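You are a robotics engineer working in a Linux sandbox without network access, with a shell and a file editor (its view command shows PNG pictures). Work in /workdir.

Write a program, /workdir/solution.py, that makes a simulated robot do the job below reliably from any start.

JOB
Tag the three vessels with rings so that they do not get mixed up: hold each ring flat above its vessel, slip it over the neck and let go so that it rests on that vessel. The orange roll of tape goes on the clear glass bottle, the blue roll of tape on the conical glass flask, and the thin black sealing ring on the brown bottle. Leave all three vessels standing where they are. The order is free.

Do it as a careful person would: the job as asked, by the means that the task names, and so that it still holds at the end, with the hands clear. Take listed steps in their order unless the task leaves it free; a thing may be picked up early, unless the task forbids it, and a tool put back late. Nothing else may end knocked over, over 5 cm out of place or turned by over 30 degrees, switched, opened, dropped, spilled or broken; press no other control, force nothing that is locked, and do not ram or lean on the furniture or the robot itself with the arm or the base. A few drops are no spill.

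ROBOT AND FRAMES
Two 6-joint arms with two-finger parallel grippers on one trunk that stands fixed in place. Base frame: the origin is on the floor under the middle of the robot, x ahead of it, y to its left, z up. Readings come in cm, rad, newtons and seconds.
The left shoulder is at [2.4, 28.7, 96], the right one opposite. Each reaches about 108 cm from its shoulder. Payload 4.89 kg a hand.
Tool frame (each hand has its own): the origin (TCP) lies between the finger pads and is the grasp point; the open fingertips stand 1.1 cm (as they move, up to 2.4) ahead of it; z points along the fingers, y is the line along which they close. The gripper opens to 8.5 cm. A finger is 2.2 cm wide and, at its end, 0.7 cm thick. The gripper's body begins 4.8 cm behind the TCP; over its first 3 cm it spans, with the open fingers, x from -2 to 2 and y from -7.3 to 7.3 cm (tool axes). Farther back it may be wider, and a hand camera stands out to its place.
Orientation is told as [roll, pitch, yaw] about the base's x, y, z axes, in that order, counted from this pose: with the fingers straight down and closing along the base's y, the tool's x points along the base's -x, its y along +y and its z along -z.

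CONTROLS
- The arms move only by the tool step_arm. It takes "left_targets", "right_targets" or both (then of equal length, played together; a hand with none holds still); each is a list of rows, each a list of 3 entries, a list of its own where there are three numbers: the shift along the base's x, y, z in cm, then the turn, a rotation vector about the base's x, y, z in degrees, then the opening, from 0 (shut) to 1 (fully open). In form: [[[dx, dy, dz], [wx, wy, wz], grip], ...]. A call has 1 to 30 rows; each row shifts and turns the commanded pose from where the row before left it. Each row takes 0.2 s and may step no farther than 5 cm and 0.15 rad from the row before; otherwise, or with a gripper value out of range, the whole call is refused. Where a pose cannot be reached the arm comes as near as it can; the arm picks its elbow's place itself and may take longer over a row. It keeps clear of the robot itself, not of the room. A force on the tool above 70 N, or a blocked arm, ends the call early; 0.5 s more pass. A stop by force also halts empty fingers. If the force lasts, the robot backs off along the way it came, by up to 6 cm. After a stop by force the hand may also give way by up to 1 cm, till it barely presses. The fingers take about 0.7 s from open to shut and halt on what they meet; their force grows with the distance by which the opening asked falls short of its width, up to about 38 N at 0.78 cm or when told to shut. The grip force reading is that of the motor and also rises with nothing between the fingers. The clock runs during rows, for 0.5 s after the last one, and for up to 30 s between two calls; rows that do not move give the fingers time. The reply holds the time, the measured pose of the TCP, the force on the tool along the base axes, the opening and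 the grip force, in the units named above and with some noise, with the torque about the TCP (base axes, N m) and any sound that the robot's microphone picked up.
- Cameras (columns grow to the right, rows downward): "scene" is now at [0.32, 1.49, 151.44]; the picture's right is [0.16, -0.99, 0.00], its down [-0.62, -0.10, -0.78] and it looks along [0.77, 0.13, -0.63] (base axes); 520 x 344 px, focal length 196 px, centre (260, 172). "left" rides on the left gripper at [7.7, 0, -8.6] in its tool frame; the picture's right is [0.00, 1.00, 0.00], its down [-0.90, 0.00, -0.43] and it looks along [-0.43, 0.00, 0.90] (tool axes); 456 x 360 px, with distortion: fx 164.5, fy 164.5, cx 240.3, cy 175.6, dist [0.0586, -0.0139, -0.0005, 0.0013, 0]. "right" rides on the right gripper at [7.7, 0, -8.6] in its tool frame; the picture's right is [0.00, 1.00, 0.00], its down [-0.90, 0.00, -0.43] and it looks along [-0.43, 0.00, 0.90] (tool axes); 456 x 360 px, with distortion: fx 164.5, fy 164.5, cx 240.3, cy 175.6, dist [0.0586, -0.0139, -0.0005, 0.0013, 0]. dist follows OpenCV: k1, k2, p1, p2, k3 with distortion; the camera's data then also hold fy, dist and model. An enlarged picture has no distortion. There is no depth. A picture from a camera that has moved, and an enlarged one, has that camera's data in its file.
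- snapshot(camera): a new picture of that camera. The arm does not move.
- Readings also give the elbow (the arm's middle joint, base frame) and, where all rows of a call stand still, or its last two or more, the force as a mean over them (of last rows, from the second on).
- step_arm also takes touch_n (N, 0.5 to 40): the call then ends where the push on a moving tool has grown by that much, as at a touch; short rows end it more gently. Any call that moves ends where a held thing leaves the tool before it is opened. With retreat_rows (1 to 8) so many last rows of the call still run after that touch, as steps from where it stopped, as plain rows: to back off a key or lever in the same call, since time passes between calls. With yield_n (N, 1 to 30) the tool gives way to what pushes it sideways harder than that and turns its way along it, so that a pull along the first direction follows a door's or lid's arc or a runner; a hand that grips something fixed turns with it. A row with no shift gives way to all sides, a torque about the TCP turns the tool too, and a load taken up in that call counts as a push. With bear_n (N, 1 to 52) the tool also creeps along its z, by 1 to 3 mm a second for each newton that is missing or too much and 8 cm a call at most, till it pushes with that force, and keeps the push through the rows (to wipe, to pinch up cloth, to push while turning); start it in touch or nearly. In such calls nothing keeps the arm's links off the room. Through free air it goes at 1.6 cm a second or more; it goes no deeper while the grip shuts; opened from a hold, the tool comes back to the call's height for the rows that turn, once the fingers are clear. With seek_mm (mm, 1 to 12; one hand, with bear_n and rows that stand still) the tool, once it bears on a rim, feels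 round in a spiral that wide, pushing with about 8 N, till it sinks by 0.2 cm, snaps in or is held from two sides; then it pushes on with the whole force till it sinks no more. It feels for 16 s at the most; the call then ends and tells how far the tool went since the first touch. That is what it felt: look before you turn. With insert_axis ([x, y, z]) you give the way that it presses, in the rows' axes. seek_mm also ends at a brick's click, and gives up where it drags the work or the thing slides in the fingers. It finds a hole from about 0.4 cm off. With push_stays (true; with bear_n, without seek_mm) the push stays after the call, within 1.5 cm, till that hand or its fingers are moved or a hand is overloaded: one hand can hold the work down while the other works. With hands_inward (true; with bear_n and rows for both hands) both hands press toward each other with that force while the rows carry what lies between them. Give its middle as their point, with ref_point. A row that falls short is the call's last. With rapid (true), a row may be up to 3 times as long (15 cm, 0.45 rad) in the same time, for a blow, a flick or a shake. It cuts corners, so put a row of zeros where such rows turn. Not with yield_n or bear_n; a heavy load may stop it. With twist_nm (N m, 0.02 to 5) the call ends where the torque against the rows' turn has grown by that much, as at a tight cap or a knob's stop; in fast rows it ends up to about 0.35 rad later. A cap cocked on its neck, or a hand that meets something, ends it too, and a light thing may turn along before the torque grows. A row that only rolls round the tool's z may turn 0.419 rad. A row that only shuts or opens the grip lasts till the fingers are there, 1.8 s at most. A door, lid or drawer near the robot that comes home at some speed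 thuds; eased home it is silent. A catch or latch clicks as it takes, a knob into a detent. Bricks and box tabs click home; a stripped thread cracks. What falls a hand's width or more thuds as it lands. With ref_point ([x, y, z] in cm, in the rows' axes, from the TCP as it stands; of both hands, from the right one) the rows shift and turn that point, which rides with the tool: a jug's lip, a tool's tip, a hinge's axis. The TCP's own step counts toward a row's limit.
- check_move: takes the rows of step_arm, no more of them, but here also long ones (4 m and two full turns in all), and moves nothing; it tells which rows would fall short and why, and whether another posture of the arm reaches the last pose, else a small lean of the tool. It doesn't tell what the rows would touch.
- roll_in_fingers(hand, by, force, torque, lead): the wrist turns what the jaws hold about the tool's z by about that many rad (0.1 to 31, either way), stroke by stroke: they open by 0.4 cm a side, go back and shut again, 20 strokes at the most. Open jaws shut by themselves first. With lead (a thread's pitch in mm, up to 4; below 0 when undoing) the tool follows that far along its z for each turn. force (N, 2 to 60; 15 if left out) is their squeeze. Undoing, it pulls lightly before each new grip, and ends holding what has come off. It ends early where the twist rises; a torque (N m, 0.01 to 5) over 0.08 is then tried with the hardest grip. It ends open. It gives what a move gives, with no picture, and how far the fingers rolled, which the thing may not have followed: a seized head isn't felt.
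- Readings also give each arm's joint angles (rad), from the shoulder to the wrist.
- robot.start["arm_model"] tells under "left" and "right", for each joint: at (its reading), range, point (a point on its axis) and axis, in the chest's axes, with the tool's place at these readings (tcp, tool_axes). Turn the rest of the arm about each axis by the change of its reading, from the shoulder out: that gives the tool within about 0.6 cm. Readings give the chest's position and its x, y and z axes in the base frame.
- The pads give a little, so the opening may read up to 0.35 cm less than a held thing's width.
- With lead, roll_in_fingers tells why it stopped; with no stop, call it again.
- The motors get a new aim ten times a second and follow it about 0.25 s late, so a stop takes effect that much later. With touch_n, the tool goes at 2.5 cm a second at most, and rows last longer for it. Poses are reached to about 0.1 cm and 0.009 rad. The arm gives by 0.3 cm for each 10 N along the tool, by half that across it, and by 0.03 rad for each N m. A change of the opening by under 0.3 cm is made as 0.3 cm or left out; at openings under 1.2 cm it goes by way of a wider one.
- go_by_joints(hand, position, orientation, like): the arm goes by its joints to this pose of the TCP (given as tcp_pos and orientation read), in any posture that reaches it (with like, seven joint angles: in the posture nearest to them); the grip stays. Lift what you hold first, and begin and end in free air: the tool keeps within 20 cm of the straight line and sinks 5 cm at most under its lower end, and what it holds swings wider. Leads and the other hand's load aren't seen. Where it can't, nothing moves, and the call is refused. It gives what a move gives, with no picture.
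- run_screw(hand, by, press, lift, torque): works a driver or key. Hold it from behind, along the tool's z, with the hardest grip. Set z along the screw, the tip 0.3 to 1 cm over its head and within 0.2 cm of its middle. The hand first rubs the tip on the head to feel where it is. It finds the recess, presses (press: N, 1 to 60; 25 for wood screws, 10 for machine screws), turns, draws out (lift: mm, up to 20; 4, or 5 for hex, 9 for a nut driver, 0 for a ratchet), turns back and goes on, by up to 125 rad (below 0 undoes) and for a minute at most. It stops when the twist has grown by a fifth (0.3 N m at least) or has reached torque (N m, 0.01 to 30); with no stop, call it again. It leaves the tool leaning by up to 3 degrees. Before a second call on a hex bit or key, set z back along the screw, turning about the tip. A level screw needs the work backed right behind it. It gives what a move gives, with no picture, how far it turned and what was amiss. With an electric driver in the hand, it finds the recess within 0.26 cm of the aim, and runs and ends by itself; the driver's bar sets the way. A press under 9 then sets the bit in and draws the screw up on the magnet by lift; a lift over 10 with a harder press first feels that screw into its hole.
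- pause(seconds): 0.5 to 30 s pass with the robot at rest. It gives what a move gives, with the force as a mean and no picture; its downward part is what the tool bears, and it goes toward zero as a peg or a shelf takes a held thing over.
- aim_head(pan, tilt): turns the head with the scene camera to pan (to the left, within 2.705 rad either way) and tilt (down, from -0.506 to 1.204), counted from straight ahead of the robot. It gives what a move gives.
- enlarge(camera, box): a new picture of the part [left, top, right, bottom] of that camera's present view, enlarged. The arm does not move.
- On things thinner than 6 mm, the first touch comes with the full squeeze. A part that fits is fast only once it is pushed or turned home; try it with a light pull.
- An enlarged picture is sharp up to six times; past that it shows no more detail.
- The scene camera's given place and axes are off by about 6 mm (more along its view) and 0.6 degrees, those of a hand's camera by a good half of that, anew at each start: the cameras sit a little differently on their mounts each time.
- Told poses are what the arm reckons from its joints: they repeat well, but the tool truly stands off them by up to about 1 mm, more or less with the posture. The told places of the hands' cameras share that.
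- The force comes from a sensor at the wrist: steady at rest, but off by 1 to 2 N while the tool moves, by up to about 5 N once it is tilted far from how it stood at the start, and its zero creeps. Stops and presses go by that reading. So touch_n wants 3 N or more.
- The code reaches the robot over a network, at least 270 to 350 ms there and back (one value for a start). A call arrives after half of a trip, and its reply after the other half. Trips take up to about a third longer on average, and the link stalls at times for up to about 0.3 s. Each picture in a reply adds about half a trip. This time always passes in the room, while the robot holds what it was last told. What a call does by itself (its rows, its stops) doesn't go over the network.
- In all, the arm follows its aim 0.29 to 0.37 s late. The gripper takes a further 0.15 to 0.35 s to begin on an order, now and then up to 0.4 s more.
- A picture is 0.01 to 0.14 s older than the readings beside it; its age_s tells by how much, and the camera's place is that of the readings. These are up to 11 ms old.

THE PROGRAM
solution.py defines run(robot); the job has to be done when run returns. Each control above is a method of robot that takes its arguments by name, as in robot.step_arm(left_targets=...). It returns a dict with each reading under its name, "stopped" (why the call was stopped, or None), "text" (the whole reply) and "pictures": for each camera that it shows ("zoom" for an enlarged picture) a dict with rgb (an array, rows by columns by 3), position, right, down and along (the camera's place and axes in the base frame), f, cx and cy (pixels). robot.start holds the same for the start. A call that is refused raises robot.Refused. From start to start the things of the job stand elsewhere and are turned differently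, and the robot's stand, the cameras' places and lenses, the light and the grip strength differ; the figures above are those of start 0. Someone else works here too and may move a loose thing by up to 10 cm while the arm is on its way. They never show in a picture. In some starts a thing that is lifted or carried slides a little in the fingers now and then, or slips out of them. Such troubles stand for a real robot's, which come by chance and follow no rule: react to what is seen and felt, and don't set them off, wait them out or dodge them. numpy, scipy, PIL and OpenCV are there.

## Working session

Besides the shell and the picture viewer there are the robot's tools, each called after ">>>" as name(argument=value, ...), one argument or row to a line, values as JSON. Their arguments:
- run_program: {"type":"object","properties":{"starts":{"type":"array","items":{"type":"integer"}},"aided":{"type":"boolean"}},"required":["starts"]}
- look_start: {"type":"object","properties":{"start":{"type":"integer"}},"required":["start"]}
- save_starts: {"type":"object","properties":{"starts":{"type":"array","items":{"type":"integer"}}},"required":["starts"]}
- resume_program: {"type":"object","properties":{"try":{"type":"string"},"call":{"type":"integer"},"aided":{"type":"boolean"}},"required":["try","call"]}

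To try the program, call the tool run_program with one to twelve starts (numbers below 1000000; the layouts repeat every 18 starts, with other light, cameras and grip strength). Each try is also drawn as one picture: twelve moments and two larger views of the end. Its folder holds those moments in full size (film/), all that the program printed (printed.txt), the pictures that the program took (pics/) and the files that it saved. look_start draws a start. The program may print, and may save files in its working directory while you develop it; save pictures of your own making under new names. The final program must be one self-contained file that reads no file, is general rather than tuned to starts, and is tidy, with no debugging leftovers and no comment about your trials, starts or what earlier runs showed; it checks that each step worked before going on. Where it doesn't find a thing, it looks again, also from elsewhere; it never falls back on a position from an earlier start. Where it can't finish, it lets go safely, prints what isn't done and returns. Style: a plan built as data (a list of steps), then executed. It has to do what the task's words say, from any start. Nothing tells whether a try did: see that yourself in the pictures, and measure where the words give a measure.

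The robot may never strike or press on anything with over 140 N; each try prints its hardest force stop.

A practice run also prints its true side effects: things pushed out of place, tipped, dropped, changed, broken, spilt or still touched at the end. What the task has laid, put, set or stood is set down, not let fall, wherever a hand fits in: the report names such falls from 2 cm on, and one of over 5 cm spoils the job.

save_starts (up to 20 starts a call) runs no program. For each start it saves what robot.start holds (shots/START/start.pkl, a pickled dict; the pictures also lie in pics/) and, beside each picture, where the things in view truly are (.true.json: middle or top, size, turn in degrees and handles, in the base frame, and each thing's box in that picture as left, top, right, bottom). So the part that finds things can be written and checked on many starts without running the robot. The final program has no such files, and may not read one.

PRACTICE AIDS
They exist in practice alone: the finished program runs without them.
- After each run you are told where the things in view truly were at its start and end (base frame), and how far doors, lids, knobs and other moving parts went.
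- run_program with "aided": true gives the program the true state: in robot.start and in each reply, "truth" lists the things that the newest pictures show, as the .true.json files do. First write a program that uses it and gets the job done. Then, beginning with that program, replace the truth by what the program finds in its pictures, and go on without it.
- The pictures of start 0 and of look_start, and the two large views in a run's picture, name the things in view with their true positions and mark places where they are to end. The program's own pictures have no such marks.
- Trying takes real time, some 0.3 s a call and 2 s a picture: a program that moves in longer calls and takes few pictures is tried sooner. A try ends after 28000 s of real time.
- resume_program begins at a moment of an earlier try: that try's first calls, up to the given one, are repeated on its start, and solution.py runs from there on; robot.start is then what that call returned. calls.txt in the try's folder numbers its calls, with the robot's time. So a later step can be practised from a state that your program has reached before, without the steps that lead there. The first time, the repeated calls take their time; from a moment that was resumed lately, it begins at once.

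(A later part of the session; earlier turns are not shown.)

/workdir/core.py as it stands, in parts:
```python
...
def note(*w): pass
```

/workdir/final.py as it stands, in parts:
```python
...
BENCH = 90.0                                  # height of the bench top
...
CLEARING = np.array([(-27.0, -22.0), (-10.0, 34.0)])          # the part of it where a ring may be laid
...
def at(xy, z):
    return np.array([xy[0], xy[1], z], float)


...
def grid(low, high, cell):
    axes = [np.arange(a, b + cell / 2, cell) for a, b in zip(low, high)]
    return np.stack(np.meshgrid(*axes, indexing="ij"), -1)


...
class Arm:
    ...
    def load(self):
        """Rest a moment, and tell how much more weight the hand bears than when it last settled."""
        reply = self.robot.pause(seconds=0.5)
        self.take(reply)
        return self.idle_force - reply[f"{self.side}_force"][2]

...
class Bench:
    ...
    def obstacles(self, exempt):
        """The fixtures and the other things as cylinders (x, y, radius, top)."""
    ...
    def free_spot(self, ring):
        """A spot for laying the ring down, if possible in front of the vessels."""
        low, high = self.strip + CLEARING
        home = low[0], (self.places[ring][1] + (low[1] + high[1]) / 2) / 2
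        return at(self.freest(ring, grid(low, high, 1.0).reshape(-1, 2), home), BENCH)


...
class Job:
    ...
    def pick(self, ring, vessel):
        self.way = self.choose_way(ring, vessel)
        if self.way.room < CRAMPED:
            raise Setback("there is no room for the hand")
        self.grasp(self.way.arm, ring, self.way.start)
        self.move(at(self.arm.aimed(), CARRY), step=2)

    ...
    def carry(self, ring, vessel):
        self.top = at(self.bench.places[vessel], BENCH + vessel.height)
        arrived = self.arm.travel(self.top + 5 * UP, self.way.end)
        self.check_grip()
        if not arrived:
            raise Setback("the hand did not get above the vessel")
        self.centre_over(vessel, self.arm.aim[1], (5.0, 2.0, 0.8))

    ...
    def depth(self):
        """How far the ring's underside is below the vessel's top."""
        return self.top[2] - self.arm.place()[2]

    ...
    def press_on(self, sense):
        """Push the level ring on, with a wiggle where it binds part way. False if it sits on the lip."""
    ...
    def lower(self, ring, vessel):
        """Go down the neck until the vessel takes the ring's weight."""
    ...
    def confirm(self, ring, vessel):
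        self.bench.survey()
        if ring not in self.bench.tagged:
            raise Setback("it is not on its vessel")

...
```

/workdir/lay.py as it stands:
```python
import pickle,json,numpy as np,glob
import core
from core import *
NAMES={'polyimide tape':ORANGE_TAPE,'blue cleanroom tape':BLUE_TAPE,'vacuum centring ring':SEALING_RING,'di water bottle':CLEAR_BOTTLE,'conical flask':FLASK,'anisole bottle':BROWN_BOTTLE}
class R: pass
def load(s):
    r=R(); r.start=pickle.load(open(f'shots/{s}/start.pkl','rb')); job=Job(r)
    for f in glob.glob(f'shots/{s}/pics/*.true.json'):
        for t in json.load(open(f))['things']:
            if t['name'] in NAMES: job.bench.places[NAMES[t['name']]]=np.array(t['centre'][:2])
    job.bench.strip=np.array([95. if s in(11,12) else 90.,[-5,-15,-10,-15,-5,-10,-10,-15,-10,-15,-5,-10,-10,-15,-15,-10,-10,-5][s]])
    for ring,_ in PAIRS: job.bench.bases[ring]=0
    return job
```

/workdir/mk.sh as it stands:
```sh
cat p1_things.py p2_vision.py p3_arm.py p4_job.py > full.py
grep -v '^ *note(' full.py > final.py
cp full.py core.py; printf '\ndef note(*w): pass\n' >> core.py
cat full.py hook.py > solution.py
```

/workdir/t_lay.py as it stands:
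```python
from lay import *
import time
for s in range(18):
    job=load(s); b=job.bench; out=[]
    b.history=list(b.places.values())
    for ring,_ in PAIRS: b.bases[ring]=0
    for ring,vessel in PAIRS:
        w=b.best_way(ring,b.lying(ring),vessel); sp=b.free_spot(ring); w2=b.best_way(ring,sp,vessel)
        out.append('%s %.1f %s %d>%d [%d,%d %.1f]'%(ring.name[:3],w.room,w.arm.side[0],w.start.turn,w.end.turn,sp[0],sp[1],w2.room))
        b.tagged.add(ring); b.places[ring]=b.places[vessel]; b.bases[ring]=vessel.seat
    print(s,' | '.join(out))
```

>>> run_program(
  starts=[108,109,110,111,112,113,114,115,116],
)

```text
start 108: the program ran to its end; ended at 226 s after 130 calls; force stops 0; side effects: none; picture: runs/034_start108/film.png
truly, at the start (base frame, cm): polyimide tape middle [60.8, 6.4, 90.9], turned 167.0 degrees; di water bottle middle [69.8, -19.9, 98.4], turned -178.0 degrees; blue cleanroom tape middle [65.3, 28.5, 90.9], turned 145.0 degrees; conical flask middle [73.3, -7.6, 97.2], turned 30.0 degrees; vacuum centring ring middle [71.0, -28.6, 90.3], turned 78.0 degrees; anisole bottle middle [72.1, 13.6, 97.2], turned -93.0 degrees
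truly, at the end (base frame, cm): polyimide tape middle [69.8, -19.9, 104.2], turned 144.0 degrees; di water bottle middle [69.8, -19.9, 98.4], turned -178.0 degrees; blue cleanroom tape middle [73.4, -7.8, 100.9], turned 105.0 degrees; conical flask middle [73.4, -7.7, 97.2], turned 32.0 degrees; vacuum centring ring middle [72.1, 13.6, 102.0], turned 67.0 degrees; anisole bottle middle [72.1, 13.6, 97.2], turned -93.0 degrees
truly, parts that move: bonder logbook cover turns from 0 (shut) to 175 (open) degrees: -0 at the start, -0 to -0 on the way, -0 at the end; wire bonder bond lever turns from 0 (shut) to 50 (open) degrees: -0 at the start, -0 to -0 on the way, -0 at the end; microscope objective turret turns from 0 (shut) to 240 (open) degrees: 0 at the start, 0 to 0 on the way, 0 at the end

start 109: the program ran to its end; ended at 367 s after 199 calls; force stops 0; side effects: seal n2 tipped; picture: runs/034_start109/film.png
truly, at the start (base frame, cm): polyimide tape middle [58.1, -4.3, 90.9], turned -164.0 degrees; di water bottle middle [76.5, -31.6, 98.4], turned -18.0 degrees; blue cleanroom tape middle [59.4, 27.2, 90.9], turned 132.0 degrees; conical flask middle [82.0, -4.5, 97.2], turned -155.0 degrees; vacuum centring ring middle [78.5, -17.8, 90.3], turned -163.0 degrees; anisole bottle middle [76.7, 15.6, 97.2], turned -63.0 degrees
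truly, at the end (base frame, cm): polyimide tape middle [76.6, -31.6, 104.2], turned 168.0 degrees; di water bottle middle [76.5, -31.6, 98.4], turned -18.0 degrees; blue cleanroom tape middle [82.1, -4.4, 100.9], turned 125.0 degrees; conical flask middle [82.1, -4.4, 97.2], turned -148.0 degrees; vacuum centring ring middle [76.7, 15.6, 102.0], turned -1.0 degrees; anisole bottle middle [76.7, 15.6, 97.2], turned -63.0 degrees
truly, parts that move: bonder logbook cover turns from 0 (shut) to 175 (open) degrees: -0 at the start, -0 to -0 on the way, -0 at the end; wire bonder bond lever turns from 0 (shut) to 50 (open) degrees: -0 at the start, -0 to -0 on the way, -0 at the end; microscope objective turret turns from 0 (shut) to 240 (open) degrees: 0 at the start, 0 to 0 on the way, 0 at the end; wire bonder clamp turns from 0 (shut) to 60 (open) degrees: 0 at the start, 0 to 0 on the way, 0 at the end
Setback with the blue tape: it is no longer where it was.
Setback with the sealing ring: it is not in the fingers.
Setback with the blue tape: it is not in the fingers.

start 110: the program ran to its end; ended at 280 s after 139 calls; force stops 0; side effects: none; picture: runs/034_start110/film.png
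truly, at the start (base frame, cm): polyimide tape middle [62.4, -6.4, 90.9], turned -145.0 degrees; di water bottle middle [80.4, -32.6, 98.4], turned 27.0 degrees; blue cleanroom tape middle [65.1, 12.6, 90.9], turned 159.0 degrees; conical flask middle [77.5, 6.6, 97.2], turned -165.0 degrees; vacuum centring ring middle [61.1, -16.4, 90.3], turned -40.0 degrees; anisole bottle middle [63.1, 27.4, 97.2], turned 5.0 degrees; bonder logbook cover middle [69.1, 44.6, 91.0], turned to -0.0 degrees (shut 0.0, open 175.0); bonder logbook middle [69.2, 45.0, 90.5], turned -100.0 degrees
truly, at the end (base frame, cm): polyimide tape middle [80.2, -32.7, 104.2], turned -169.0 degrees; di water bottle middle [80.4, -32.6, 98.4], turned 27.0 degrees; blue cleanroom tape middle [77.6, 6.5, 100.9], turned 163.0 degrees; conical flask middle [77.6, 6.5, 97.2], turned -155.0 degrees; vacuum centring ring middle [63.2, 27.4, 102.0], turned -26.0 degrees; anisole bottle middle [63.1, 27.4, 97.2], turned 5.0 degrees
truly, parts that move: bonder logbook cover turns from 0 (shut) to 175 (open) degrees: -0 at the start, -0 to -0 on the way, -0 at the end; wire bonder bond lever turns from 0 (shut) to 50 (open) degrees: -0 at the start, -0 to -0 on the way, -0 at the end; wire bonder clamp turns from 0 (shut) to 60 (open) degrees: 0 at the start, 0 to 0 on the way, 0 at the end; microscope objective turret turns from 0 (shut) to 240 (open) degrees: 0 at the start, 0 to 0 on the way, 0 at the end

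start 111: the program ran to its end; ended at 284 s after 151 calls; force stops 0; side effects: none; picture: runs/034_start111/film.png
truly, at the start (base frame, cm): polyimide tape middle [62.9, 10.2, 90.9], turned 108.0 degrees; di water bottle middle [73.8, -12.2, 98.4], turned -58.0 degrees; blue cleanroom tape middle [62.9, 20.3, 90.9], turned -174.0 degrees; conical flask middle [75.5, 1.7, 97.2], turned -117.0 degrees; vacuum centring ring middle [69.2, -31.7, 90.3], turned -104.0 degrees; anisole bottle middle [72.5, 23.9, 97.2], turned 104.0 degrees
truly, at the end (base frame, cm): polyimide tape middle [73.7, -12.2, 104.2], turned 86.0 degrees; di water bottle middle [73.8, -12.2, 98.4], turned -58.0 degrees; blue cleanroom tape middle [75.4, 1.5, 100.9], turned 168.0 degrees; conical flask middle [75.4, 1.5, 97.2], turned -118.0 degrees; vacuum centring ring middle [72.5, 23.9, 102.0], turned -66.0 degrees; anisole bottle middle [72.5, 23.9, 97.2], turned 104.0 degrees
truly, parts that move: bonder logbook cover turns from 0 (shut) to 175 (open) degrees: -0 at the start, -0 to -0 on the way, -0 at the end; wire bonder bond lever turns from 0 (shut) to 50 (open) degrees: -0 at the start, -0 to -0 on the way, -0 at the end; wire bonder clamp turns from 0 (shut) to 60 (open) degrees: 0 at the start, 0 to 0 on the way, 0 at the end
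Setback with the blue tape: it is no longer where it was.

start 112: the program ran to its end; ended at 262 s after 136 calls; force stops 0; side effects: none; picture: runs/034_start112/film.png
truly, at the start (base frame, cm): polyimide tape middle [59.8, -4.5, 90.9], turned -71.0 degrees; di water bottle middle [76.2, -26.3, 98.4], turned -5.0 degrees; blue cleanroom tape middle [80.2, 22.2, 90.9], turned 141.0 degrees; conical flask middle [63.0, -21.4, 97.2], turned 3.0 degrees; vacuum centring ring middle [68.1, 4.2, 90.3], turned -89.0 degrees; anisole bottle middle [76.9, 6.2, 97.2], turned 11.0 degrees; run sheet of lot A middle [71.0, -42.0, 90.0], its own corners [[59.6, -36.2, 90.0], [61.6, -50.8, 90.0], [82.4, -47.9, 90.1], [80.4, -33.2, 90.0]], 100% lying open; bonder logbook cover middle [72.9, 44.0, 91.0], turned to -0.0 degrees (shut 0.0, open 175.0); bonder logbook middle [73.0, 44.4, 90.5], turned -100.0 degrees
truly, at the end (base frame, cm): polyimide tape middle [76.2, -26.2, 104.2], turned -94.0 degrees; di water bottle middle [76.2, -26.3, 98.4], turned -5.0 degrees; blue cleanroom tape middle [63.0, -21.5, 100.8], turned 107.0 degrees; conical flask middle [63.0, -21.6, 97.2], turned 3.0 degrees; vacuum centring ring middle [77.0, 6.0, 102.0], turned -100.0 degrees; anisole bottle middle [76.9, 6.2, 97.2], turned 11.0 degrees
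truly, parts that move: bonder logbook cover turns from 0 (shut) to 175 (open) degrees: -0 at the start, -0 to -0 on the way, -0 at the end; wire bonder bond lever turns from 0 (shut) to 50 (open) degrees: -0 at the start, -0 to -0 on the way, -0 at the end; wire bonder clamp turns from 0 (shut) to 60 (open) degrees: 0 at the start, 0 to 0 on the way, 0 at the end; microscope objective turret turns from 0 (shut) to 240 (open) degrees: 0 at the start, 0 to 0 on the way, 0 at the end

start 113: the program ran to its end; ended at 315 s after 170 calls; force stops 0; side effects: none; picture: runs/034_start113/film.png
truly, at the start (base frame, cm): polyimide tape middle [64.5, -8.8, 90.9], turned -17.0 degrees; di water bottle middle [80.5, -23.9, 98.4], turned -85.0 degrees; blue cleanroom tape middle [61.6, 2.6, 90.9], turned 106.0 degrees; conical flask middle [81.7, -9.5, 97.2], turned 3.0 degrees; vacuum centring ring middle [59.4, -23.9, 90.3], turned -169.0 degrees; anisole bottle middle [79.7, 7.7, 97.2], turned 50.0 degrees
truly, at the end (base frame, cm): polyimide tape middle [80.4, -24.0, 104.2], turned -23.0 degrees; di water bottle middle [80.5, -23.9, 98.4], turned -86.0 degrees; blue cleanroom tape middle [81.5, -9.7, 100.8], turned 76.0 degrees; conical flask middle [81.5, -9.7, 97.2], turned 2.0 degrees; vacuum centring ring middle [79.8, 7.6, 102.0], turned -156.0 degrees; anisole bottle middle [79.7, 7.7, 97.2], turned 50.0 degrees
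truly, parts that move: bonder logbook cover turns from 0 (shut) to 175 (open) degrees: -0 at the start, -0 to -0 on the way, -0 at the end; microscope objective turret turns from 0 (shut) to 240 (open) degrees: 0 at the start, 0 to 0 on the way, 0 at the end; wire bonder bond lever turns from 0 (shut) to 50 (open) degrees: -0 at the start, -0 to -0 on the way, -0 at the end; wire bonder clamp turns from 0 (shut) to 60 (open) degrees: 0 at the start, 0 to 0 on the way, 0 at the end

start 114: the program ran to its end; ended at 280 s after 147 calls; force stops 0; side effects: none; picture: runs/034_start114/film.png
truly, at the start (base frame, cm): polyimide tape middle [71.7, -13.5, 90.9], turned 129.0 degrees; di water bottle middle [81.5, -33.8, 98.4], turned 83.0 degrees; blue cleanroom tape middle [60.5, 16.5, 90.9], turned -43.0 degrees; conical flask middle [59.2, -11.8, 97.2], turned -145.0 degrees; vacuum centring ring middle [66.2, -30.4, 90.3], turned 153.0 degrees; anisole bottle middle [73.9, 7.1, 97.2], turned -150.0 degrees; run sheet of lot A middle [71.0, -47.0, 90.0], its own corners [[59.6, -41.2, 90.0], [61.6, -55.8, 90.0], [82.4, -52.9, 90.1], [80.4, -38.2, 90.0]], 100% lying open
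truly, at the end (base frame, cm): polyimide tape middle [81.4, -33.9, 104.2], turned 48.0 degrees; di water bottle middle [81.5, -33.8, 98.4], turned 83.0 degrees; blue cleanroom tape middle [59.5, -11.7, 100.9], turned -66.0 degrees; conical flask middle [59.5, -11.7, 97.2], turned -143.0 degrees; vacuum centring ring middle [73.9, 6.9, 102.0], turned -175.0 degrees; anisole bottle middle [73.9, 7.1, 97.2], turned -150.0 degrees
truly, parts that move: bonder logbook cover turns from 0 (shut) to 175 (open) degrees: -0 at the start, -0 to -0 on the way, -0 at the end; wire bonder bond lever turns from 0 (shut) to 50 (open) degrees: -0 at the start, -0 to -0 on the way, -0 at the end; microscope objective turret turns from 0 (shut) to 240 (open) degrees: 0 at the start, 0 to 0 on the way, 0 at the end

start 115: the program ran to its end; ended at 280 s after 147 calls; force stops 0; side effects: none; picture: runs/034_start115/film.png
truly, at the start (base frame, cm): polyimide tape middle [81.0, -11.7, 90.9], turned -78.0 degrees; di water bottle middle [78.0, -24.1, 98.4], turned 66.0 degrees; blue cleanroom tape middle [59.0, 10.2, 90.9], turned -18.0 degrees; conical flask middle [62.6, -17.0, 97.2], turned -94.0 degrees; vacuum centring ring middle [66.2, -26.8, 90.3], turned -82.0 degrees; anisole bottle middle [73.9, 12.7, 97.2], turned 153.0 degrees
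truly, at the end (base frame, cm): polyimide tape middle [77.9, -24.1, 104.2], turned -49.0 degrees; di water bottle middle [78.0, -24.1, 98.4], turned 66.0 degrees; blue cleanroom tape middle [62.6, -17.1, 100.9], turned -30.0 degrees; conical flask middle [62.6, -17.1, 97.2], turned -93.0 degrees; vacuum centring ring middle [73.8, 12.6, 102.0], turned -112.0 degrees; anisole bottle middle [73.9, 12.7, 97.2], turned 153.0 degrees
truly, parts that move: bonder logbook cover turns from 0 (shut) to 175 (open) degrees: -0 at the start, -0 to -0 on the way, -0 at the end; wire bonder bond lever turns from 0 (shut) to 50 (open) degrees: -0 at the start, -0 to -0 on the way, -0 at the end; wire bonder clamp turns from 0 (shut) to 60 (open) degrees: 0 at the start, 0 to 0 on the way, 0 at the end

start 116: the program ran to its end; ended at 260 s after 153 calls; force stops 0; side effects: none; picture: runs/034_start116/film.png
truly, at the start (base frame, cm): polyimide tape middle [58.8, -1.5, 90.9], turned 100.0 degrees; di water bottle middle [75.8, -31.4, 98.4], turned -169.0 degrees; blue cleanroom tape middle [66.5, 24.2, 90.9], turned -175.0 degrees; conical flask middle [72.0, -11.5, 97.2], turned 160.0 degrees; vacuum centring ring middle [61.7, -15.3, 90.3], turned -169.0 degrees; anisole bottle middle [61.4, 12.4, 97.2], turned -106.0 degrees
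truly, at the end (base frame, cm): polyimide tape middle [75.9, -31.4, 104.2], turned 67.0 degrees; di water bottle middle [75.8, -31.4, 98.4], turned -168.0 degrees; blue cleanroom tape middle [72.1, -11.5, 100.8], turned 162.0 degrees; conical flask middle [72.1, -11.5, 97.2], turned 162.0 degrees; vacuum centring ring middle [61.5, 12.3, 102.0], turned -170.0 degrees; anisole bottle middle [61.4, 12.4, 97.2], turned -106.0 degrees
truly, parts that move: bonder logbook cover turns from 0 (shut) to 175 (open) degrees: -0 at the start, -0 to -0 on the way, -0 at the end; wire bonder bond lever turns from 0 (shut) to 50 (open) degrees: -0 at the start, -0 to -0 on the way, -0 at the end; microscope objective turret turns from 0 (shut) to 240 (open) degrees: 0 at the start, 0 to 0 on the way, 0 at the end
```

View /workdir/runs/034_start109/film.png

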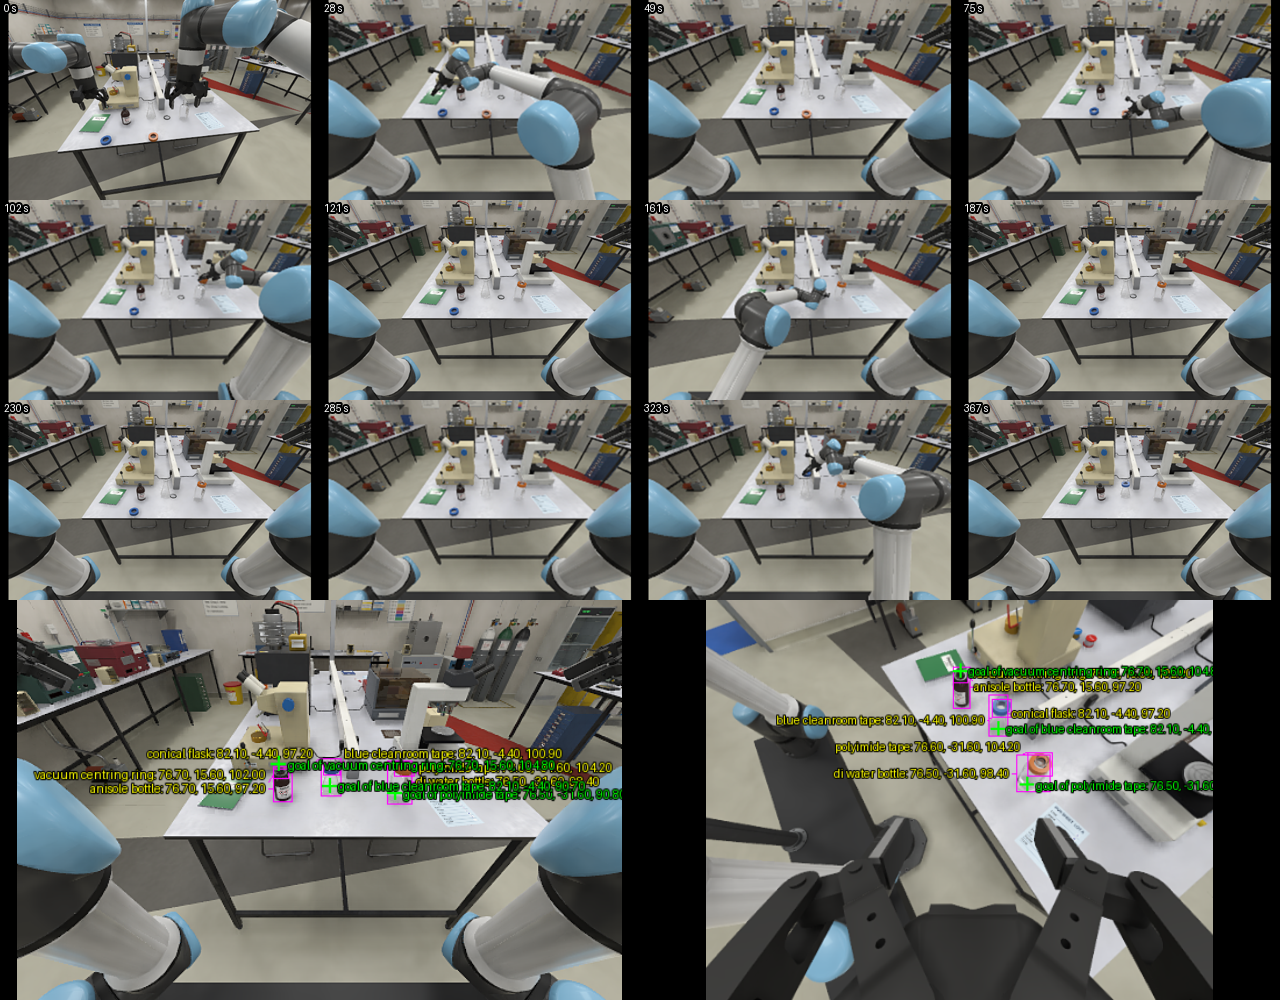

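```bash
cd /workdir && cmp final.py solution.py && sed -n '1,90p' solution.py && sed -n '/^# -* the bench$/,/^# -* the job$/p' solution.py
```

```text
"""Slip each of three rings over the neck of its vessel.

The hand works leaning, with its camera on top, so that the camera looks straight down through
the ring that it holds and sees the ring and the vessel's lip in the same picture.
Lengths are in cm, angles in degrees, forces in newtons, all in the base frame.
"""
from collections import namedtuple

import cv2
import numpy as np
from scipy import ndimage
from scipy.spatial.transform import Rotation

UP = np.array([0.0, 0.0, 1.0])
BENCH = 90.0                                  # height of the bench top
AREA = ((44.0, -58.0), (102.0, 58.0))         # the part of the bench that is searched
CARRY = BENCH + 19.0                          # a carried ring's underside clears every vessel
LEAN = 40.0                                   # puts the hand camera above the held ring
FULL_GAP = 8.5

# ---------------------------------------------------------------- the things

# A mark is a level circle on a thing, at height z with radius r, as it shows in a channel of a
# picture: a "rise" or "fall" going outwards, a dark "line", or dark spots on both "flanks".
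# A thing counts as found where its marks score at least "sure".
Mark = namedtuple("Mark", "channel kind z r contrast blur")

# A ring is "width" wide in the grip and is taken with the fingertips "lift" above its underside.
# It shows by its "marks" where it lies free and by its "worn" marks on its vessel. Where it
# stands on its edge, it shows by its "colour".
Ring = namedtuple("Ring", "name radius hole height width lift sure marks worn colour")
ORANGE = (Mark("warm", "rise", 1.9, 1.99, 0.03, 0.25), Mark("warm", "fall", 1.9, 3.39, 0.03, 0.25))
BLUE = (Mark("warm", "fall", 1.9, 1.99, 0.03, 0.25), Mark("warm", "rise", 1.9, 3.39, 0.03, 0.25))
ORANGE_TAPE = Ring("orange tape", 3.39, 1.99, 1.9, 6.5, 0.3, 0.48, ORANGE, ORANGE, "orange")
BLUE_TAPE = Ring("blue tape", 3.39, 1.99, 1.9, 6.5, 0.3, 0.48, BLUE, BLUE, "blue")
SEALING_RING = Ring(
    "sealing ring", 2.9, 1.98, 0.7, 5.5, 0.08, 0.45,
    (Mark("grey", "rise", 0.4, 2.92, 0.1, 0.2), Mark("grey", "fall", 0.6, 2.38, 0.1, 0.2)),
    (Mark("grey", "rise", 0.6, 1.95, 0.1, 0.15), Mark("grey", "fall", 0.6, 2.42, 0.1, 0.15)), "black")

# A vessel's outline is a stack of cylinders (radius, top). Its ring comes to rest at the height
# "seat". Its "mouth" is the circles (radius, kind) that its top shows from straight above.
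Vessel = namedtuple("Vessel", "name height seat outline mouth sure marks")
CLEAR_BOTTLE = Vessel(
    "clear bottle", 16.8, 13.2, ((3.9, 12.5), (1.9, 16.8)), ((1.82, "line"), (1.66, "line")), 0.3,
    (Mark("grey", "line", 16.8, 1.7, 0.02, 0.15), Mark("grey", "rise", 0.2, 3.6, 0.01, 0.3),
     Mark("grey", "flanks", 13.0, 1.6, 0.4, 0.25), Mark("grey", "flanks", 14.0, 1.35, 0.4, 0.25),
     Mark("grey", "flanks", 16.5, 1.65, 0.2, 0.15), Mark("grey", "flanks", 7.0, 3.8, 0.08, 0.12)))
FLASK = Vessel(
    "conical flask", 14.5, 9.9, ((4.2, 4.0), (3.2, 8.0), (1.9, 14.5)), ((1.58, "line"),), 0.52,
    (Mark("grey", "line", 14.4, 1.75, 0.01, 0.15), Mark("grey", "rise", 0.2, 4.05, 0.01, 0.25)))
BROWN_BOTTLE = Vessel(
    "brown bottle", 14.5, 11.7, ((3.4, 10.5), (2.5, 12.0), (1.3, 14.5)), ((1.17, "fall"),), 0.45,
    (Mark("grey", "rise", 14.5, 1.3, 0.05, 0.2), Mark("grey", "rise", 9.0, 3.4, 0.1, 0.3),
     Mark("grey", "rise", 0.3, 3.4, 0.05, 0.3)))

PAIRS = ((BLUE_TAPE, FLASK), (ORANGE_TAPE, CLEAR_BOTTLE), (SEALING_RING, BROWN_BOTTLE))

# The bench's fixed equipment is placed by the end of its service strip, an upright rectangle.
# The rest counts from the foot of that end. Fixtures are cylinders (x, y, radius, top).
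STRIP_END = np.array([(0, 2.3, 0), (0, 2.3, 13), (0, -2.3, 13), (0, -2.3, 0), (0, 2.3, 0)])
FIXTURES = np.array([
    (2.3, 0, 3, 13), (6, 0, 3, 13), (10, 0, 3, 13),           # the strip
    (5.5, 48, 2.5, 14),                                       # a lever
    (1e4 + 6.5, 0, 1e4, 8), (1e4 + 11, 0, 1e4, 100)])         # the instruments' bases and bodies, as walls
BENCH_TOP = np.array([(-33.0, -48.0), (4.5, 56.0)])           # the bench before the instruments
CLEARING = np.array([(-27.0, -22.0), (-10.0, 34.0)])          # the part of it where a ring may be laid


class Setback(Exception):
    """A step did not work out; the ring has to be taken up afresh."""


def unit(vector):
    return vector / np.linalg.norm(vector)


def at(xy, z):
    return np.array([xy[0], xy[1], z], float)


def apart(a, b):
    return float(np.hypot(a[0] - b[0], a[1] - b[1]))


def rotation(axis, degrees):
    return Rotation.from_rotvec(np.radians(degrees) * unit(axis)).as_matrix()


# ---------------------------------------------------------------- seeing
# ---------------------------------------------------------------- the bench

ROOMY = 3.0                                   # more clearance than this counts for nothing
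TIGHT = 1.2                                   # with less, the ring is first moved to a freer spot
CRAMPED = -0.5                                # the least that will do, as the hand's balls are ample
TURNS = (np.arange(15.0, 146.0, 10.0), np.arange(215.0, 346.0, 10.0))
LEANS = (0.0, 20.0, LEAN)
OUTLOOKS = ((45.0, 43.0, 140.0, 46.0), (52.0, 24.0, 134.0, 36.0), (66.0, 46.0, 136.0, 42.0))   # x, y, z, lean
Way = namedtuple("Way", "room arm start end")


class Bench:
    """What was last seen on the bench, and the room that it leaves for a hand."""

    def __init__(self, robot, arms):
        self.robot, self.arms = robot, arms
        self.places = {}                      # where the things are
        self.bases = {}                       # how high the rings lie above the bench
        self.tagged = set()                   # the rings that rest on their vessels
        self.standing = set()                 # the rings that stand on their edges
        self.strip = None                     # the foot of the service strip
        self.bumps = []                       # (arm, place, turn) at which a hand met something

    def withdraw(self, outlook=OUTLOOKS[0]):
        """Raise both hands to where their cameras overlook the bench from either side."""
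        x, y, z, lean = outlook
        for arm in self.arms:
            point = np.array([x, np.sign(arm.base[1]) * y, z])
            heading = np.degrees(np.arctan2(-point[1], np.mean(AREA, 0)[0] - x))
            wrist = point - (arm.hand + 2) * tool_axes(heading, lean)[:, 2]
            if apart(arm.aimed(), point) > 2:
                arm.travel(point, Stance((heading - arm.bearing(wrist)) % 360, lean))

    def cameras(self):
        (near, right), (far, left) = AREA
        halves = [corners((near + 8, a, BENCH), (far - 10, b, CARRY - 2))
                  for a, b in ((right + 12, 3), (-3, left - 12))]
        self.robot.aim_head(pan=0.0, tilt=0.7)
        wide = View(self.robot.snapshot(camera="scene")["pictures"]["scene"])
        zooms = [self.robot.enlarge(camera="scene", box=wide.box_round(half)) for half in halves]
        return [([View(zoom["pictures"]["zoom"]) for zoom in zooms], 1.8)] + [
            ([arm.look(half) for half in halves], 1.0) for arm in self.arms]

    def survey(self):
        """Find all six things afresh, from further outlooks as long as one is missing."""
        before = self.places
        self.places, self.bases, self.tagged, self.standing = {}, {}, set(), set()
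        for outlook in OUTLOOKS:
            self.withdraw(outlook)
            self.find_missing(self.cameras(), before)
            if len(self.places) == 2 * len(PAIRS):
                break
        self.withdraw()

    def taken(self):
        return [self.places[vessel] for _, vessel in PAIRS if vessel in self.places]

    def find_missing(self, cameras, before):
        sightings = [(*locate(tape.marks, cameras, AREA), tape.sure) for tape in (BLUE_TAPE, ORANGE_TAPE)]
        tapes = [place for score, place, sure in sightings if score >= sure]
        for vessel in (BROWN_BOTTLE, FLASK, CLEAR_BOTTLE):
            if vessel not in self.places:
                self.find_vessel(vessel, cameras, before.get(vessel), tapes)
        if self.strip is None:
            hindmost = max((place[0] for place in self.taken()), default=AREA[0][0])
            self.strip = locate_strip(cameras, ((hindmost + 4, -40), (AREA[1][0] + 10, 40)))
        for ring, vessel in PAIRS:
            if ring not in self.places:
                self.find_ring(ring, vessel, cameras)

    def find_vessel(self, vessel, cameras, last, tapes):
        """Search where it stood last, then everywhere. A loose tape could pass for a vessel's foot."""
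        for area in [AREA] if last is None else [(last - 3, last + 3), AREA]:
            score, place = locate(vessel.marks, cameras, area, taken=self.taken() + tapes)
            if score >= vessel.sure:
                self.places[vessel] = place
                break

    def find_ring(self, ring, vessel, cameras):
        """A ring lies on the bench, on its vessel's shoulder or on its lip, or it stands on its edge."""
        sightings = [(*locate(ring.marks, cameras, AREA, taken=self.taken()), 0.0)]
        if vessel in self.places:
            near = (self.places[vessel] - 2, self.places[vessel] + 2)
            sightings += [(*locate(ring.worn, cameras, near, BENCH + base), base)
                          for base in (vessel.seat, vessel.height - 0.2)]
        score, place, base = max(sightings, key=lambda sighting: sighting[0])
        if score < 0.6 and (base == 0 or score < ring.sure):
            edgewise, spot, _ = locate_edgewise(ring, cameras, self.strip + BENCH_TOP, self.taken())
            if edgewise > max(score, ring.sure):
                self.standing.add(ring)
                if score < ring.sure or apart(place, spot) > 3.5:
                    score, place, base = edgewise, spot, 0.0
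        if score >= ring.sure:
            self.places[ring], self.bases[ring] = place, base
            if base == vessel.seat:
                self.tagged.add(ring)

    def lying(self, ring):
        """The middle of the ring's underside."""
        return at(self.places[ring], BENCH + self.bases[ring])

    def obstacles(self, exempt):
        """The fixtures and the other things as cylinders (x, y, radius, top)."""
        cylinders = list(FIXTURES + (*self.strip, 0, BENCH))
        for thing in set(self.places) - set(exempt):
            if isinstance(thing, Vessel):
                outline = thing.outline
            elif thing in self.standing:
                outline = [(thing.radius, 2 * thing.radius)]
            else:
                outline = [(thing.radius, self.bases[thing] + thing.height)]
            cylinders += [(*self.places[thing], radius, BENCH + top) for radius, top in outline]
        return np.array(cylinders)

    def room(self, arm, tcp, axes, cylinders):
        """The least room round the arm at this pose: to the cylinders and to the bench."""
        spare, balls = arm.posture(tcp, axes)
        spare = min(spare, arm.posture(at(tcp, CARRY + 6), axes)[0])
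        if spare < 1.5:
            return -np.inf
        beside = np.linalg.norm(balls[:, None, :2] - cylinders[:, :2], axis=-1) - cylinders[:, 2]
        above = balls[:, 2:3] - cylinders[:, 3]
        gaps = np.where((beside > 0) & (above > 0), np.hypot(beside, above), np.maximum(beside, above))
        body = balls[2 * len(OPEN_FINGER):]
        return min((gaps - balls[:, 3:]).min(), (body[:, 2] - body[:, 3]).min() - BENCH, 1 + spare / 4, ROOMY)

    def best_stance(self, arm, ring, points, turns, leans=(LEAN,), exempt=(), twists=(0,)):
        """The roomiest and easiest stance for the hand at these points: (room, stance)."""
        cylinders = self.obstacles((ring, *exempt))
        rated = []
        for stance in (Stance(turn, lean) for turn in turns for lean in leans):
            nip = nip_point(ring, stance.lean)
            poses = [rotation(UP, twist) @ arm.axes_for(points[0], stance) for twist in twists]
            room = min(self.room(arm, point - axes @ nip, axes, cylinders) for axes in poses for point in points)
            awkward = abs(min(stance.turn, 360 - stance.turn) - 40) + apart(points[0], arm.base)
            bumped = any(other is arm and apart(place, points[0]) < 3 and abs(turn - stance.turn) < 25
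                         for other, place, turn in self.bumps)
            rated.append((room - awkward / 300 - 2 * ROOMY * bumped, stance))
        return max(rated)

    def best_arm(self, ring, points, leans):
        """The best of both arms and all turns for these points: (room, stance, arm)."""
        return max(((*self.best_stance(arm, ring, points, np.concatenate(TURNS), leans), arm) for arm in self.arms),
                   key=lambda option: option[0])

    def best_way(self, ring, source, vessel):
        """The arm and its stances for taking the ring at the source and for putting it on."""
        seat = at(self.places[vessel], BENCH + vessel.seat)
        ways = []
        for arm in self.arms:
            for turns in TURNS:
                start = self.best_stance(arm, ring, [source], turns)
                end = self.best_stance(arm, ring, [seat], turns, exempt=[vessel], twists=(-10, 10))
                ways.append(Way(min(start[0], end[0]) + (start[0] + end[0]) / 100, arm, start[1], end[1]))
        return max(ways, key=lambda way: way.room)

    def freest(self, ring, spots, home):
        """Which of these spots has room all round for the ring and is near home."""
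        cylinders = self.obstacles([ring])
        free = (np.linalg.norm(spots[:, None] - cylinders[:, :2], axis=-1) - cylinders[:, 2]).min(1)
        return spots[(np.minimum(free, 11) - np.linalg.norm(spots - home, axis=1) / 10).argmax()]

    def free_spot(self, ring):
        """A spot for laying the ring down, if possible in front of the vessels."""
        low, high = self.strip + CLEARING
        home = low[0], (self.places[ring][1] + (low[1] + high[1]) / 2) / 2
        return at(self.freest(ring, grid(low, high, 1.0).reshape(-1, 2), home), BENCH)


# ---------------------------------------------------------------- the job
```

```bash
cd /workdir && sed -n '/^# -* the job$/,$p' solution.py
```

```text
# ---------------------------------------------------------------- the job

HOOKINGS = 12                                 # tries at getting a tape over a lip, in one grip
GRIPS = 7                                     # tries at each ring
PEEKS = ((0, 0), (1.2, 0), (0, 1.2), (-1.2, 0), (0, -1.2))      # from where a vessel's top is looked for


class Job:
    def __init__(self, robot):
        self.bench = Bench(robot, [Arm(robot, side) for side in ("left", "right")])
        self.arm, self.way = self.bench.arms[0], None
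        self.held = None                      # the ring in the hand
        self.ring_axis = None                 # its axis in the tool frame
        self.top = None                       # the middle of the top of its vessel
        self.engaged = False                  # it may be fast on the lip, and would take the vessel along

    # ---- taking a ring up and putting it down

    def lay_flat(self, ring, _):
        """Tip over a ring that stands on its edge, to the side where it is easier to take."""
        bench = self.bench
        if ring not in bench.standing:
            return
        place = bench.places[ring]
        _, stance, arm = bench.best_arm(ring, [at(place, CARRY)], [LEAN])
        self.approach(arm, ring, at(place, CARRY), stance)
        view = arm.look(corners(at(place - 8, BENCH), at(place + 8, BENCH + 7)))
        cameras, near = [([view], 0.3)], (place - 3, place + 3)
        edgewise, place, facing = locate_edgewise(ring, cameras, near)
        if edgewise < max(locate(ring.marks, cameras, near)[0], 0.4):
            bench.standing.remove(ring)
            return
        landings = {side: bench.best_arm(ring, [at(place + side * ring.radius * facing, BENCH)], LEANS)[0]
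                    for side in (1, -1)}
        arm.grip(0)
        for side in sorted(landings, key=landings.get, reverse=True):
            start, end = (at(place + side * reach * facing, BENCH + 2 * ring.radius - 1) for reach in (-3.5, 1.0))
            room, stance = bench.best_stance(arm, ring, [start, end], np.concatenate(TURNS), (0, 20))
            if room > CRAMPED:
                break
        else:
            raise Setback("there is no room to tip it over")
        self.approach(arm, ring, at(start, CARRY), stance)
        if arm.go(start, touch_n=4):
            arm.go(end, step=0.4, touch_n=4)
        arm.go(at(arm.aimed(), CARRY), step=2)
        self.recover()
        if ring in bench.standing:
            raise Setback("it still stands on its edge")

    def make_room(self, ring, vessel):
        """Move a ring that lies too close to its neighbours to a freer spot, with a steeper hand."""
        bench = self.bench
        way = self.choose_way(ring, vessel)
        if way.room < TIGHT:
            room, stance, arm = bench.best_arm(ring, [bench.lying(ring)], LEANS)
            then = bench.best_way(ring, bench.free_spot(ring), vessel)
            if min(room, then.room - 0.3) > max(way.room, CRAMPED):
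                self.grasp(arm, ring, stance)
                self.recover()

    def choose_way(self, ring, vessel):
        if ring not in self.bench.places or vessel not in self.bench.places:
            raise Setback("it or its vessel is out of sight")
        return self.bench.best_way(ring, self.bench.lying(ring), vessel)

    def pick(self, ring, vessel):
        self.way = self.choose_way(ring, vessel)
        if self.way.room < CRAMPED:
            raise Setback("there is no room for the hand")
        self.grasp(self.way.arm, ring, self.way.start)
        self.move(at(self.arm.aimed(), CARRY), step=2)

    def approach(self, arm, ring, point, stance):
        self.arm = arm
        arm.nip = nip_point(ring, stance.lean)
        if not arm.travel(point, stance):
            raise Setback("the hand did not get above it")
        arm.settle()

    def grasp(self, arm, ring, stance):
        """Go down round the ring in stages, with a look before each, and shut the fingers."""
        place = self.bench.lying(ring)
        self.approach(arm, ring, at(place, max(CARRY, place[2] + 8)), stance)
        for height, reach, step in ((6.0, 2.5, 4.5), (ring.height + 0.6, 1.5, 4.5), (0.0, 1.0, 0.3)):
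            place = self.find_near(ring, place, reach)
            stops = [(at(place, z), arm.aim[1]) for z in (arm.aimed()[2], place[2] + height)]
            if not arm.follow(stops, step=step, touch_n=4) and arm.place()[2] > place[2] + 0.3:
                self.bench.bumps.append((arm, place, stance.turn))
                raise Setback("the hand met something on its way down")
            if arm.shift is None:
                view = arm.look(arm.tcp + corners((-1.5, -5.5, -1), (1.5, 5.5, 2)) @ arm.axes.T)
                arm.shift = camera_shift(view, arm.tcp, arm.axes, FULL_GAP)
        if apart(self.find_near(ring, place, 1.5), place) > 0.5:
            raise Setback("it is not between the fingers")
        self.shut_on(ring)
        moved = self.find_near(ring, place, 1.5)
        if apart(moved, place) > 0.45:        # the fingers have rolled it towards their edges
            arm.grip(FULL_GAP)
            arm.go(moved, step=0.3, touch_n=4)
            self.shut_on(ring)

    def shut_on(self, ring):
        self.arm.grip(ring.width - 1.3)
        self.held, self.ring_axis = ring, UP @ self.arm.axes
        self.check_grip()

    def find_near(self, ring, guess, reach):
        half = reach + 5
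        view = self.arm.look(corners(guess - (half, half, 0), guess + (half, half, ring.height)))
        score, place = locate(ring.marks, [([view], 0.3)], (guess[:2] - reach, guess[:2] + reach), guess[2])
        if score < 0.55:
            raise Setback("it is no longer where it was")
        return at(place, guess[2])

    def holding(self):
        return self.held is not None and abs(self.arm.gap - self.held.width) < 0.9

    def check_grip(self):
        if not self.holding():
            raise Setback("it is not in the fingers")

    def move(self, point, axes=None, **options):
        """Move the held ring through free air."""
        arrived = self.arm.go(point, axes, **options)
        self.check_grip()
        if not arrived:
            raise Setback("the hand was stopped on its way")

    def put_down(self):
        """Bring the held ring down on a free spot of the bench."""
        arm, ring = self.arm, self.held
        spot = self.bench.free_spot(ring)
        _, stance = self.bench.best_stance(arm, ring, [spot], TURNS[int(arm.stance.turn > 180)], [arm.stance.lean])
        arm.go(at(arm.aimed(), max(arm.aimed()[2], CARRY)), step=1)
        if arm.travel(at(spot, CARRY), stance) and arm.go(spot + 1.5 * UP, touch_n=5):
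            arm.go(spot - UP, step=0.2, touch_n=3)

    def let_go(self, *_):
        arm = self.arm
        arm.grip(FULL_GAP)
        self.held, self.engaged = None, False
        arm.go(at(arm.aimed(), max(arm.aimed()[2], CARRY + 1)), step=1.5)

    # ---- putting it on

    def carry(self, ring, vessel):
        self.top = at(self.bench.places[vessel], BENCH + vessel.height)
        arrived = self.arm.travel(self.top + 5 * UP, self.way.end)
        self.check_grip()
        if not arrived:
            raise Setback("the hand did not get above the vessel")
        self.centre_over(vessel, self.arm.aim[1], (5.0, 2.0, 0.8))

    def gauge(self):
        """Look how the ring sits in the fingers. Gives the view, and whether the ring showed in it."""
        arm = self.arm
        face = arm.place() + self.held.height * UP
        view = arm.look(corners(face - (3, 3, 0), face + (3, 3, 0)))
        seen = measure_ring(view, self.held, arm.place())
        if seen is not None:
            arm.nip, self.ring_axis = (seen[0] - arm.tcp) @ arm.axes, seen[1] @ arm.axes
        return view, seen is not None

    def centre_over(self, vessel, axes, heights):
        """Bring the ring down through these heights over the vessel, looking through it at each."""
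        for height in heights:
            for aside in PEEKS:
                guess = self.top + (*aside, 0)
                self.move(guess + height * UP, self.levelled(axes), step=1)
                view, gauged = self.gauge()
                top = measure_top(view, vessel, guess, 0.6 + height / 4)
                if top is not None:
                    self.top[:2] = top
                    break
            else:
                raise Setback("the vessel's top does not show through it")
        if not gauged:
            raise Setback("it sits askew in the fingers")

    def levelled(self, axes):
        """The nearest tool axes at which the held ring is level."""
        return Rotation.align_vectors(UP, axes @ self.ring_axis)[0].as_matrix() @ axes

    def depth(self):
        """How far the ring's underside is below the vessel's top."""
        return self.top[2] - self.arm.place()[2]

    def sink(self, depth, force, step=0.15):
        """Go straight down to this depth or to a touch. True if the ring got there."""
        if self.depth() < depth:
            self.arm.go(at(self.arm.aimed(), self.top[2] - depth), step=step, touch_n=force)
        self.check_grip()
        return self.depth() > depth - 0.25

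    def thread(self, ring, vessel):
        """Get the ring over the vessel's lip."""
        arm = self.arm
        square = self.levelled(arm.aim[1])
        if ring.hole - vessel.outline[-1][0] > 0.3:
            self.move(self.top + 0.8 * UP, square)
            if not self.sink(1.2, 3, step=0.3):
                raise Setback("it caught on the vessel's top")
            return
        self.move(self.top + 0.8 * UP + 0.35 * unit(at(square[:, 1], 0)), square)
        if self.sink(1.0, 3, step=0.12):
            raise Setback("the vessel's lip is not under it")
        self.top[2] = arm.place()[2]
        self.move(at(arm.aimed(), self.top[2] + 0.8), step=0.2)
        for attempt in range(HOOKINGS):
            sense, side = (-1) ** attempt, (-1) ** (attempt // 2)
            axes = rotation(UP, -7 * sense) @ square
            self.centre_over(vessel, axes, (0.8,))
            self.hook(self.levelled(axes), side, sense)
            passed = self.press_on(sense)
            if passed:
                return
            self.lift_off(sense)
        raise Setback("it does not go over the lip")

    def hook(self, axes, side, sense):
        """A tape fits its lip closely: dip one side over the lip, then twist it to and fro till it drops."""
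        arm = self.arm
        arm.settle()
        self.engaged = True
        low = side * unit(at(axes[:, 1], 0))
        hinge = np.cross(UP, low)
        path = ((0.25, 0.7, 10), (0.25, 0.12, 10), (-0.15, 0.12, 10), (-0.15, 0.0, 4))
        arm.follow([(self.top + aside * low + up * UP, rotation(hinge, tilt) @ axes) for aside, up, tilt in path],
                   step=0.15, touch_n=3)
        for stroke, twist in enumerate((7, -3) * 4):
            self.check_grip()
            arm.bear(2.5, twist * sense * UP - 0.3 * hinge, -0.025 * low)
            if self.depth() > 0.29 - 0.01 * stroke:
                break
        arm.go(at(self.top, arm.aimed()[2]), self.levelled(arm.aim[1]))

    def lift_off(self, sense):
        """Lift the ring off the lip. If the vessel's weight comes along, set it back and untwist."""
        arm = self.arm
        self.top[:2] = arm.place()[:2]
        for _ in range(4):
            self.move(at(arm.aimed(), self.top[2] + 0.8), step=0.2)
            load = arm.load()
            if load < 0.7:
                self.engaged = False
                return
            self.sink(1.0, 3)
            arm.bear(2.5, -3 * sense * UP)
        raise Setback("it is stuck on the lip")

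    def press_on(self, sense):
        """Push the level ring on, with a wiggle where it binds part way. False if it sits on the lip."""
        for force in (5, 7, 10):
            if self.sink(1.1, force):
                return True
            if self.depth() < 0.15:
                break
            sense = -sense
            self.arm.bear(force - 1, 3 * sense * UP)
        return self.depth() > 0.85

    def retake(self, ring, vessel):
        """Grip a ring that was left cocked on its vessel's lip, roll it level there and push it on."""
        way = self.choose_way(ring, vessel)
        arm = way.arm
        self.grasp(arm, ring, way.end)
        self.top, self.engaged = at(arm.place(), BENCH + vessel.height), True
        self.gauge()
        turn = Rotation.from_matrix(self.levelled(arm.axes) @ arm.axes.T).as_rotvec(degrees=True)
        for twist in (7, -3) * 2:
            arm.bear(2.5, turn / 4 + twist * UP)
        if not self.press_on(1):
            self.lift_off(1)
            self.centre_over(vessel, arm.aim[1], (0.8,))
            self.thread(ring, vessel)

    def lower(self, ring, vessel):
        """Go down the neck until the vessel takes the ring's weight."""
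        seat = vessel.height - vessel.seat
        for wiggle in range(6):
            if self.sink(seat + 1.2, 4 + 2 * wiggle, step=0.25):
                raise Setback("the vessel is not under it")
            if self.depth() > seat - 0.7:
                break
            self.arm.bear(4, 4 * (-1) ** wiggle * UP)

    def confirm(self, ring, vessel):
        self.bench.survey()
        if ring not in self.bench.tagged:
            raise Setback("it is not on its vessel")

    def recover(self):
        """Free the hand and look over the bench again. A ring that has met its vessel stays on it."""
        arm = self.arm
        arm.settle()
        if self.holding():
            if not self.engaged or arm.go(at(arm.aimed(), self.top[2] - 6), step=0.2, touch_n=3):
                self.put_down()
        self.let_go()
        self.bench.survey()


# ---------------------------------------------------------------- the plan

Step = namedtuple("Step", "action ring vessel")
FINISH = (Job.lower, Job.let_go, Job.confirm)
FROM_BENCH = (Job.lay_flat, Job.make_room, Job.pick, Job.carry, Job.thread, *FINISH)
FROM_LIP = (Job.retake, *FINISH)


def make_plan(bench, setbacks):
    """The steps for the rings that are still to do; those with fewer setbacks come first."""
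    pairs = [(ring, vessel) for ring, vessel in PAIRS if ring not in bench.tagged and setbacks[ring] < GRIPS
             and ring in bench.places and vessel in bench.places]
    pairs.sort(key=lambda pair: setbacks[pair[0]])
    return [Step(action, ring, vessel) for ring, vessel in pairs
            for action in (FROM_LIP if bench.bases[ring] else FROM_BENCH)]


def run(robot):
    job = Job(robot)
    setbacks = {ring: 0 for ring, _ in PAIRS}
    job.bench.survey()
    while plan := make_plan(job.bench, setbacks):
        try:
            for step in plan:
                step.action(job, step.ring, step.vessel)
        except (Setback, robot.Refused) as setback:
            print(f"Setback with the {step.ring.name}: {setback}.")
            setbacks[step.ring] += 1
            job.recover()
    for ring, vessel in PAIRS:
        if ring not in job.bench.tagged:
            print(f"Not done: the {ring.name} is not on the {vessel.name}.")
```

```bash
cd /workdir && python3 - <<'E'
def sub(f,a,b):
    s=open(f).read(); assert s.count(a)==1,(f,a,s.count(a)); open(f,'w').write(s.replace(a,b))
f='p4_job.py'
s=open(f).read(); i=s.index('    def freest'); j=s.index('# ---------------------------------------------------------------- the job')
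s=s[:i]+'''    def free_spot(self, ring):
        """A spot with room all round for laying the ring down, if possible in front of the vessels."""
        low, high = self.strip + CLEARING
        home = low[0], (self.places[ring][1] + (low[1] + high[1]) / 2) / 2
        spots, cylinders = grid(low, high, 1.0).reshape(-1, 2), self.obstacles([ring])
        free = (np.linalg.norm(spots[:, None] - cylinders[:, :2], axis=-1) - cylinders[:, 2]).min(1)
        return at(spots[(np.minimum(free, 11) - np.linalg.norm(spots - home, axis=1) / 10).argmax()], BENCH)


'''+s[j:]
open(f,'w').write(s)
sub(f,'''            passed = self.press_on(sense)
            note("TRIAL", (vessel.name,), "PASS" if passed else "fail", attempt, -self.depth())
            if passed:
                return
''','''            if self.press_on(sense):
                note("TRIAL", (vessel.name,), "PASS", attempt, -self.depth())
                return
            note("TRIAL", (vessel.name,), "fail", attempt, -self.depth())
''')
sub(f,'''            load = arm.load()
            note("load", load)
            if load < 0.7:
''','''            if arm.load() < 0.7:
''')
sub(f,"# the least that will do, as the hand's balls are ample","# the least that will do; the hand is modelled a little large")
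sub(f,'''class Job:
    def __init__''','''class Job:
    """The steps of the plan. Each checks its outcome and raises Setback where it did not work."""

    def __init__''')
sub(f,'''    def pick(self, ring, vessel):
''','''    def pick(self, ring, vessel):
        """Take the ring off the bench and lift it clear of the vessels."""
''')
sub(f,'''    def carry(self, ring, vessel):
''','''    def carry(self, _, vessel):
        """Bring the ring flat above the middle of its vessel."""
''')
sub(f,'def lower(self, ring, vessel)','def lower(self, _, vessel)')
sub(f,'''    def confirm(self, ring, vessel):
''','''    def confirm(self, ring, _):
        """Draw the hands back and see that the ring rests on its vessel."""
''')
sub(f,"A ring that has met its vessel stays on it.","A ring that may be fast on its vessel stays on it.")
E
sh mk.sh; cp final.py solution.py; python3 - <<'E'
import ast,re
src=open('/workdir/solution.py').read(); t=ast.parse(src)
names=[n.name for n in ast.walk(t) if isinstance(n,(ast.FunctionDef,ast.ClassDef))]+[x.id for n in t.body if isinstance(n,ast.Assign) for x in n.targets if isinstance(x,ast.Name)]
print('used once:',[n for n in set(names) if len(re.findall(r'\b'+n+r'\b',src))<2])
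print('leftovers:',re.findall(r'\b(note|open|pickle|truth|trial|TODO)\(',src),'longest line',max(map(len,src.split('\n'))))
E
python3 -c "import solution"; sed -i 's/b.history=.*//' t_lay.py; python3 t_lay.py | head -3; md5sum solution.py
```

```text
used once: []
leftovers: [] longest line 116
0 blu 2.8 l 325>325 [63,25 2.8] | ora 2.8 r 45>45 [63,3 2.8] | sea 2.7 r 85>45 [63,3 2.8]
1 blu 2.7 r 45>45 [63,10 2.8] | ora 2.8 r 45>45 [63,-7 2.8] | sea 1.9 l 15>45 [63,-13 2.8]
2 blu 2.8 l 45>45 [63,11 2.8] | ora 2.8 r 45>45 [65,-3 2.8] | sea 2.8 l 45>45 [63,-10 2.8]
4453749fe028c806f7c6207ef0b7a086  solution.py
```

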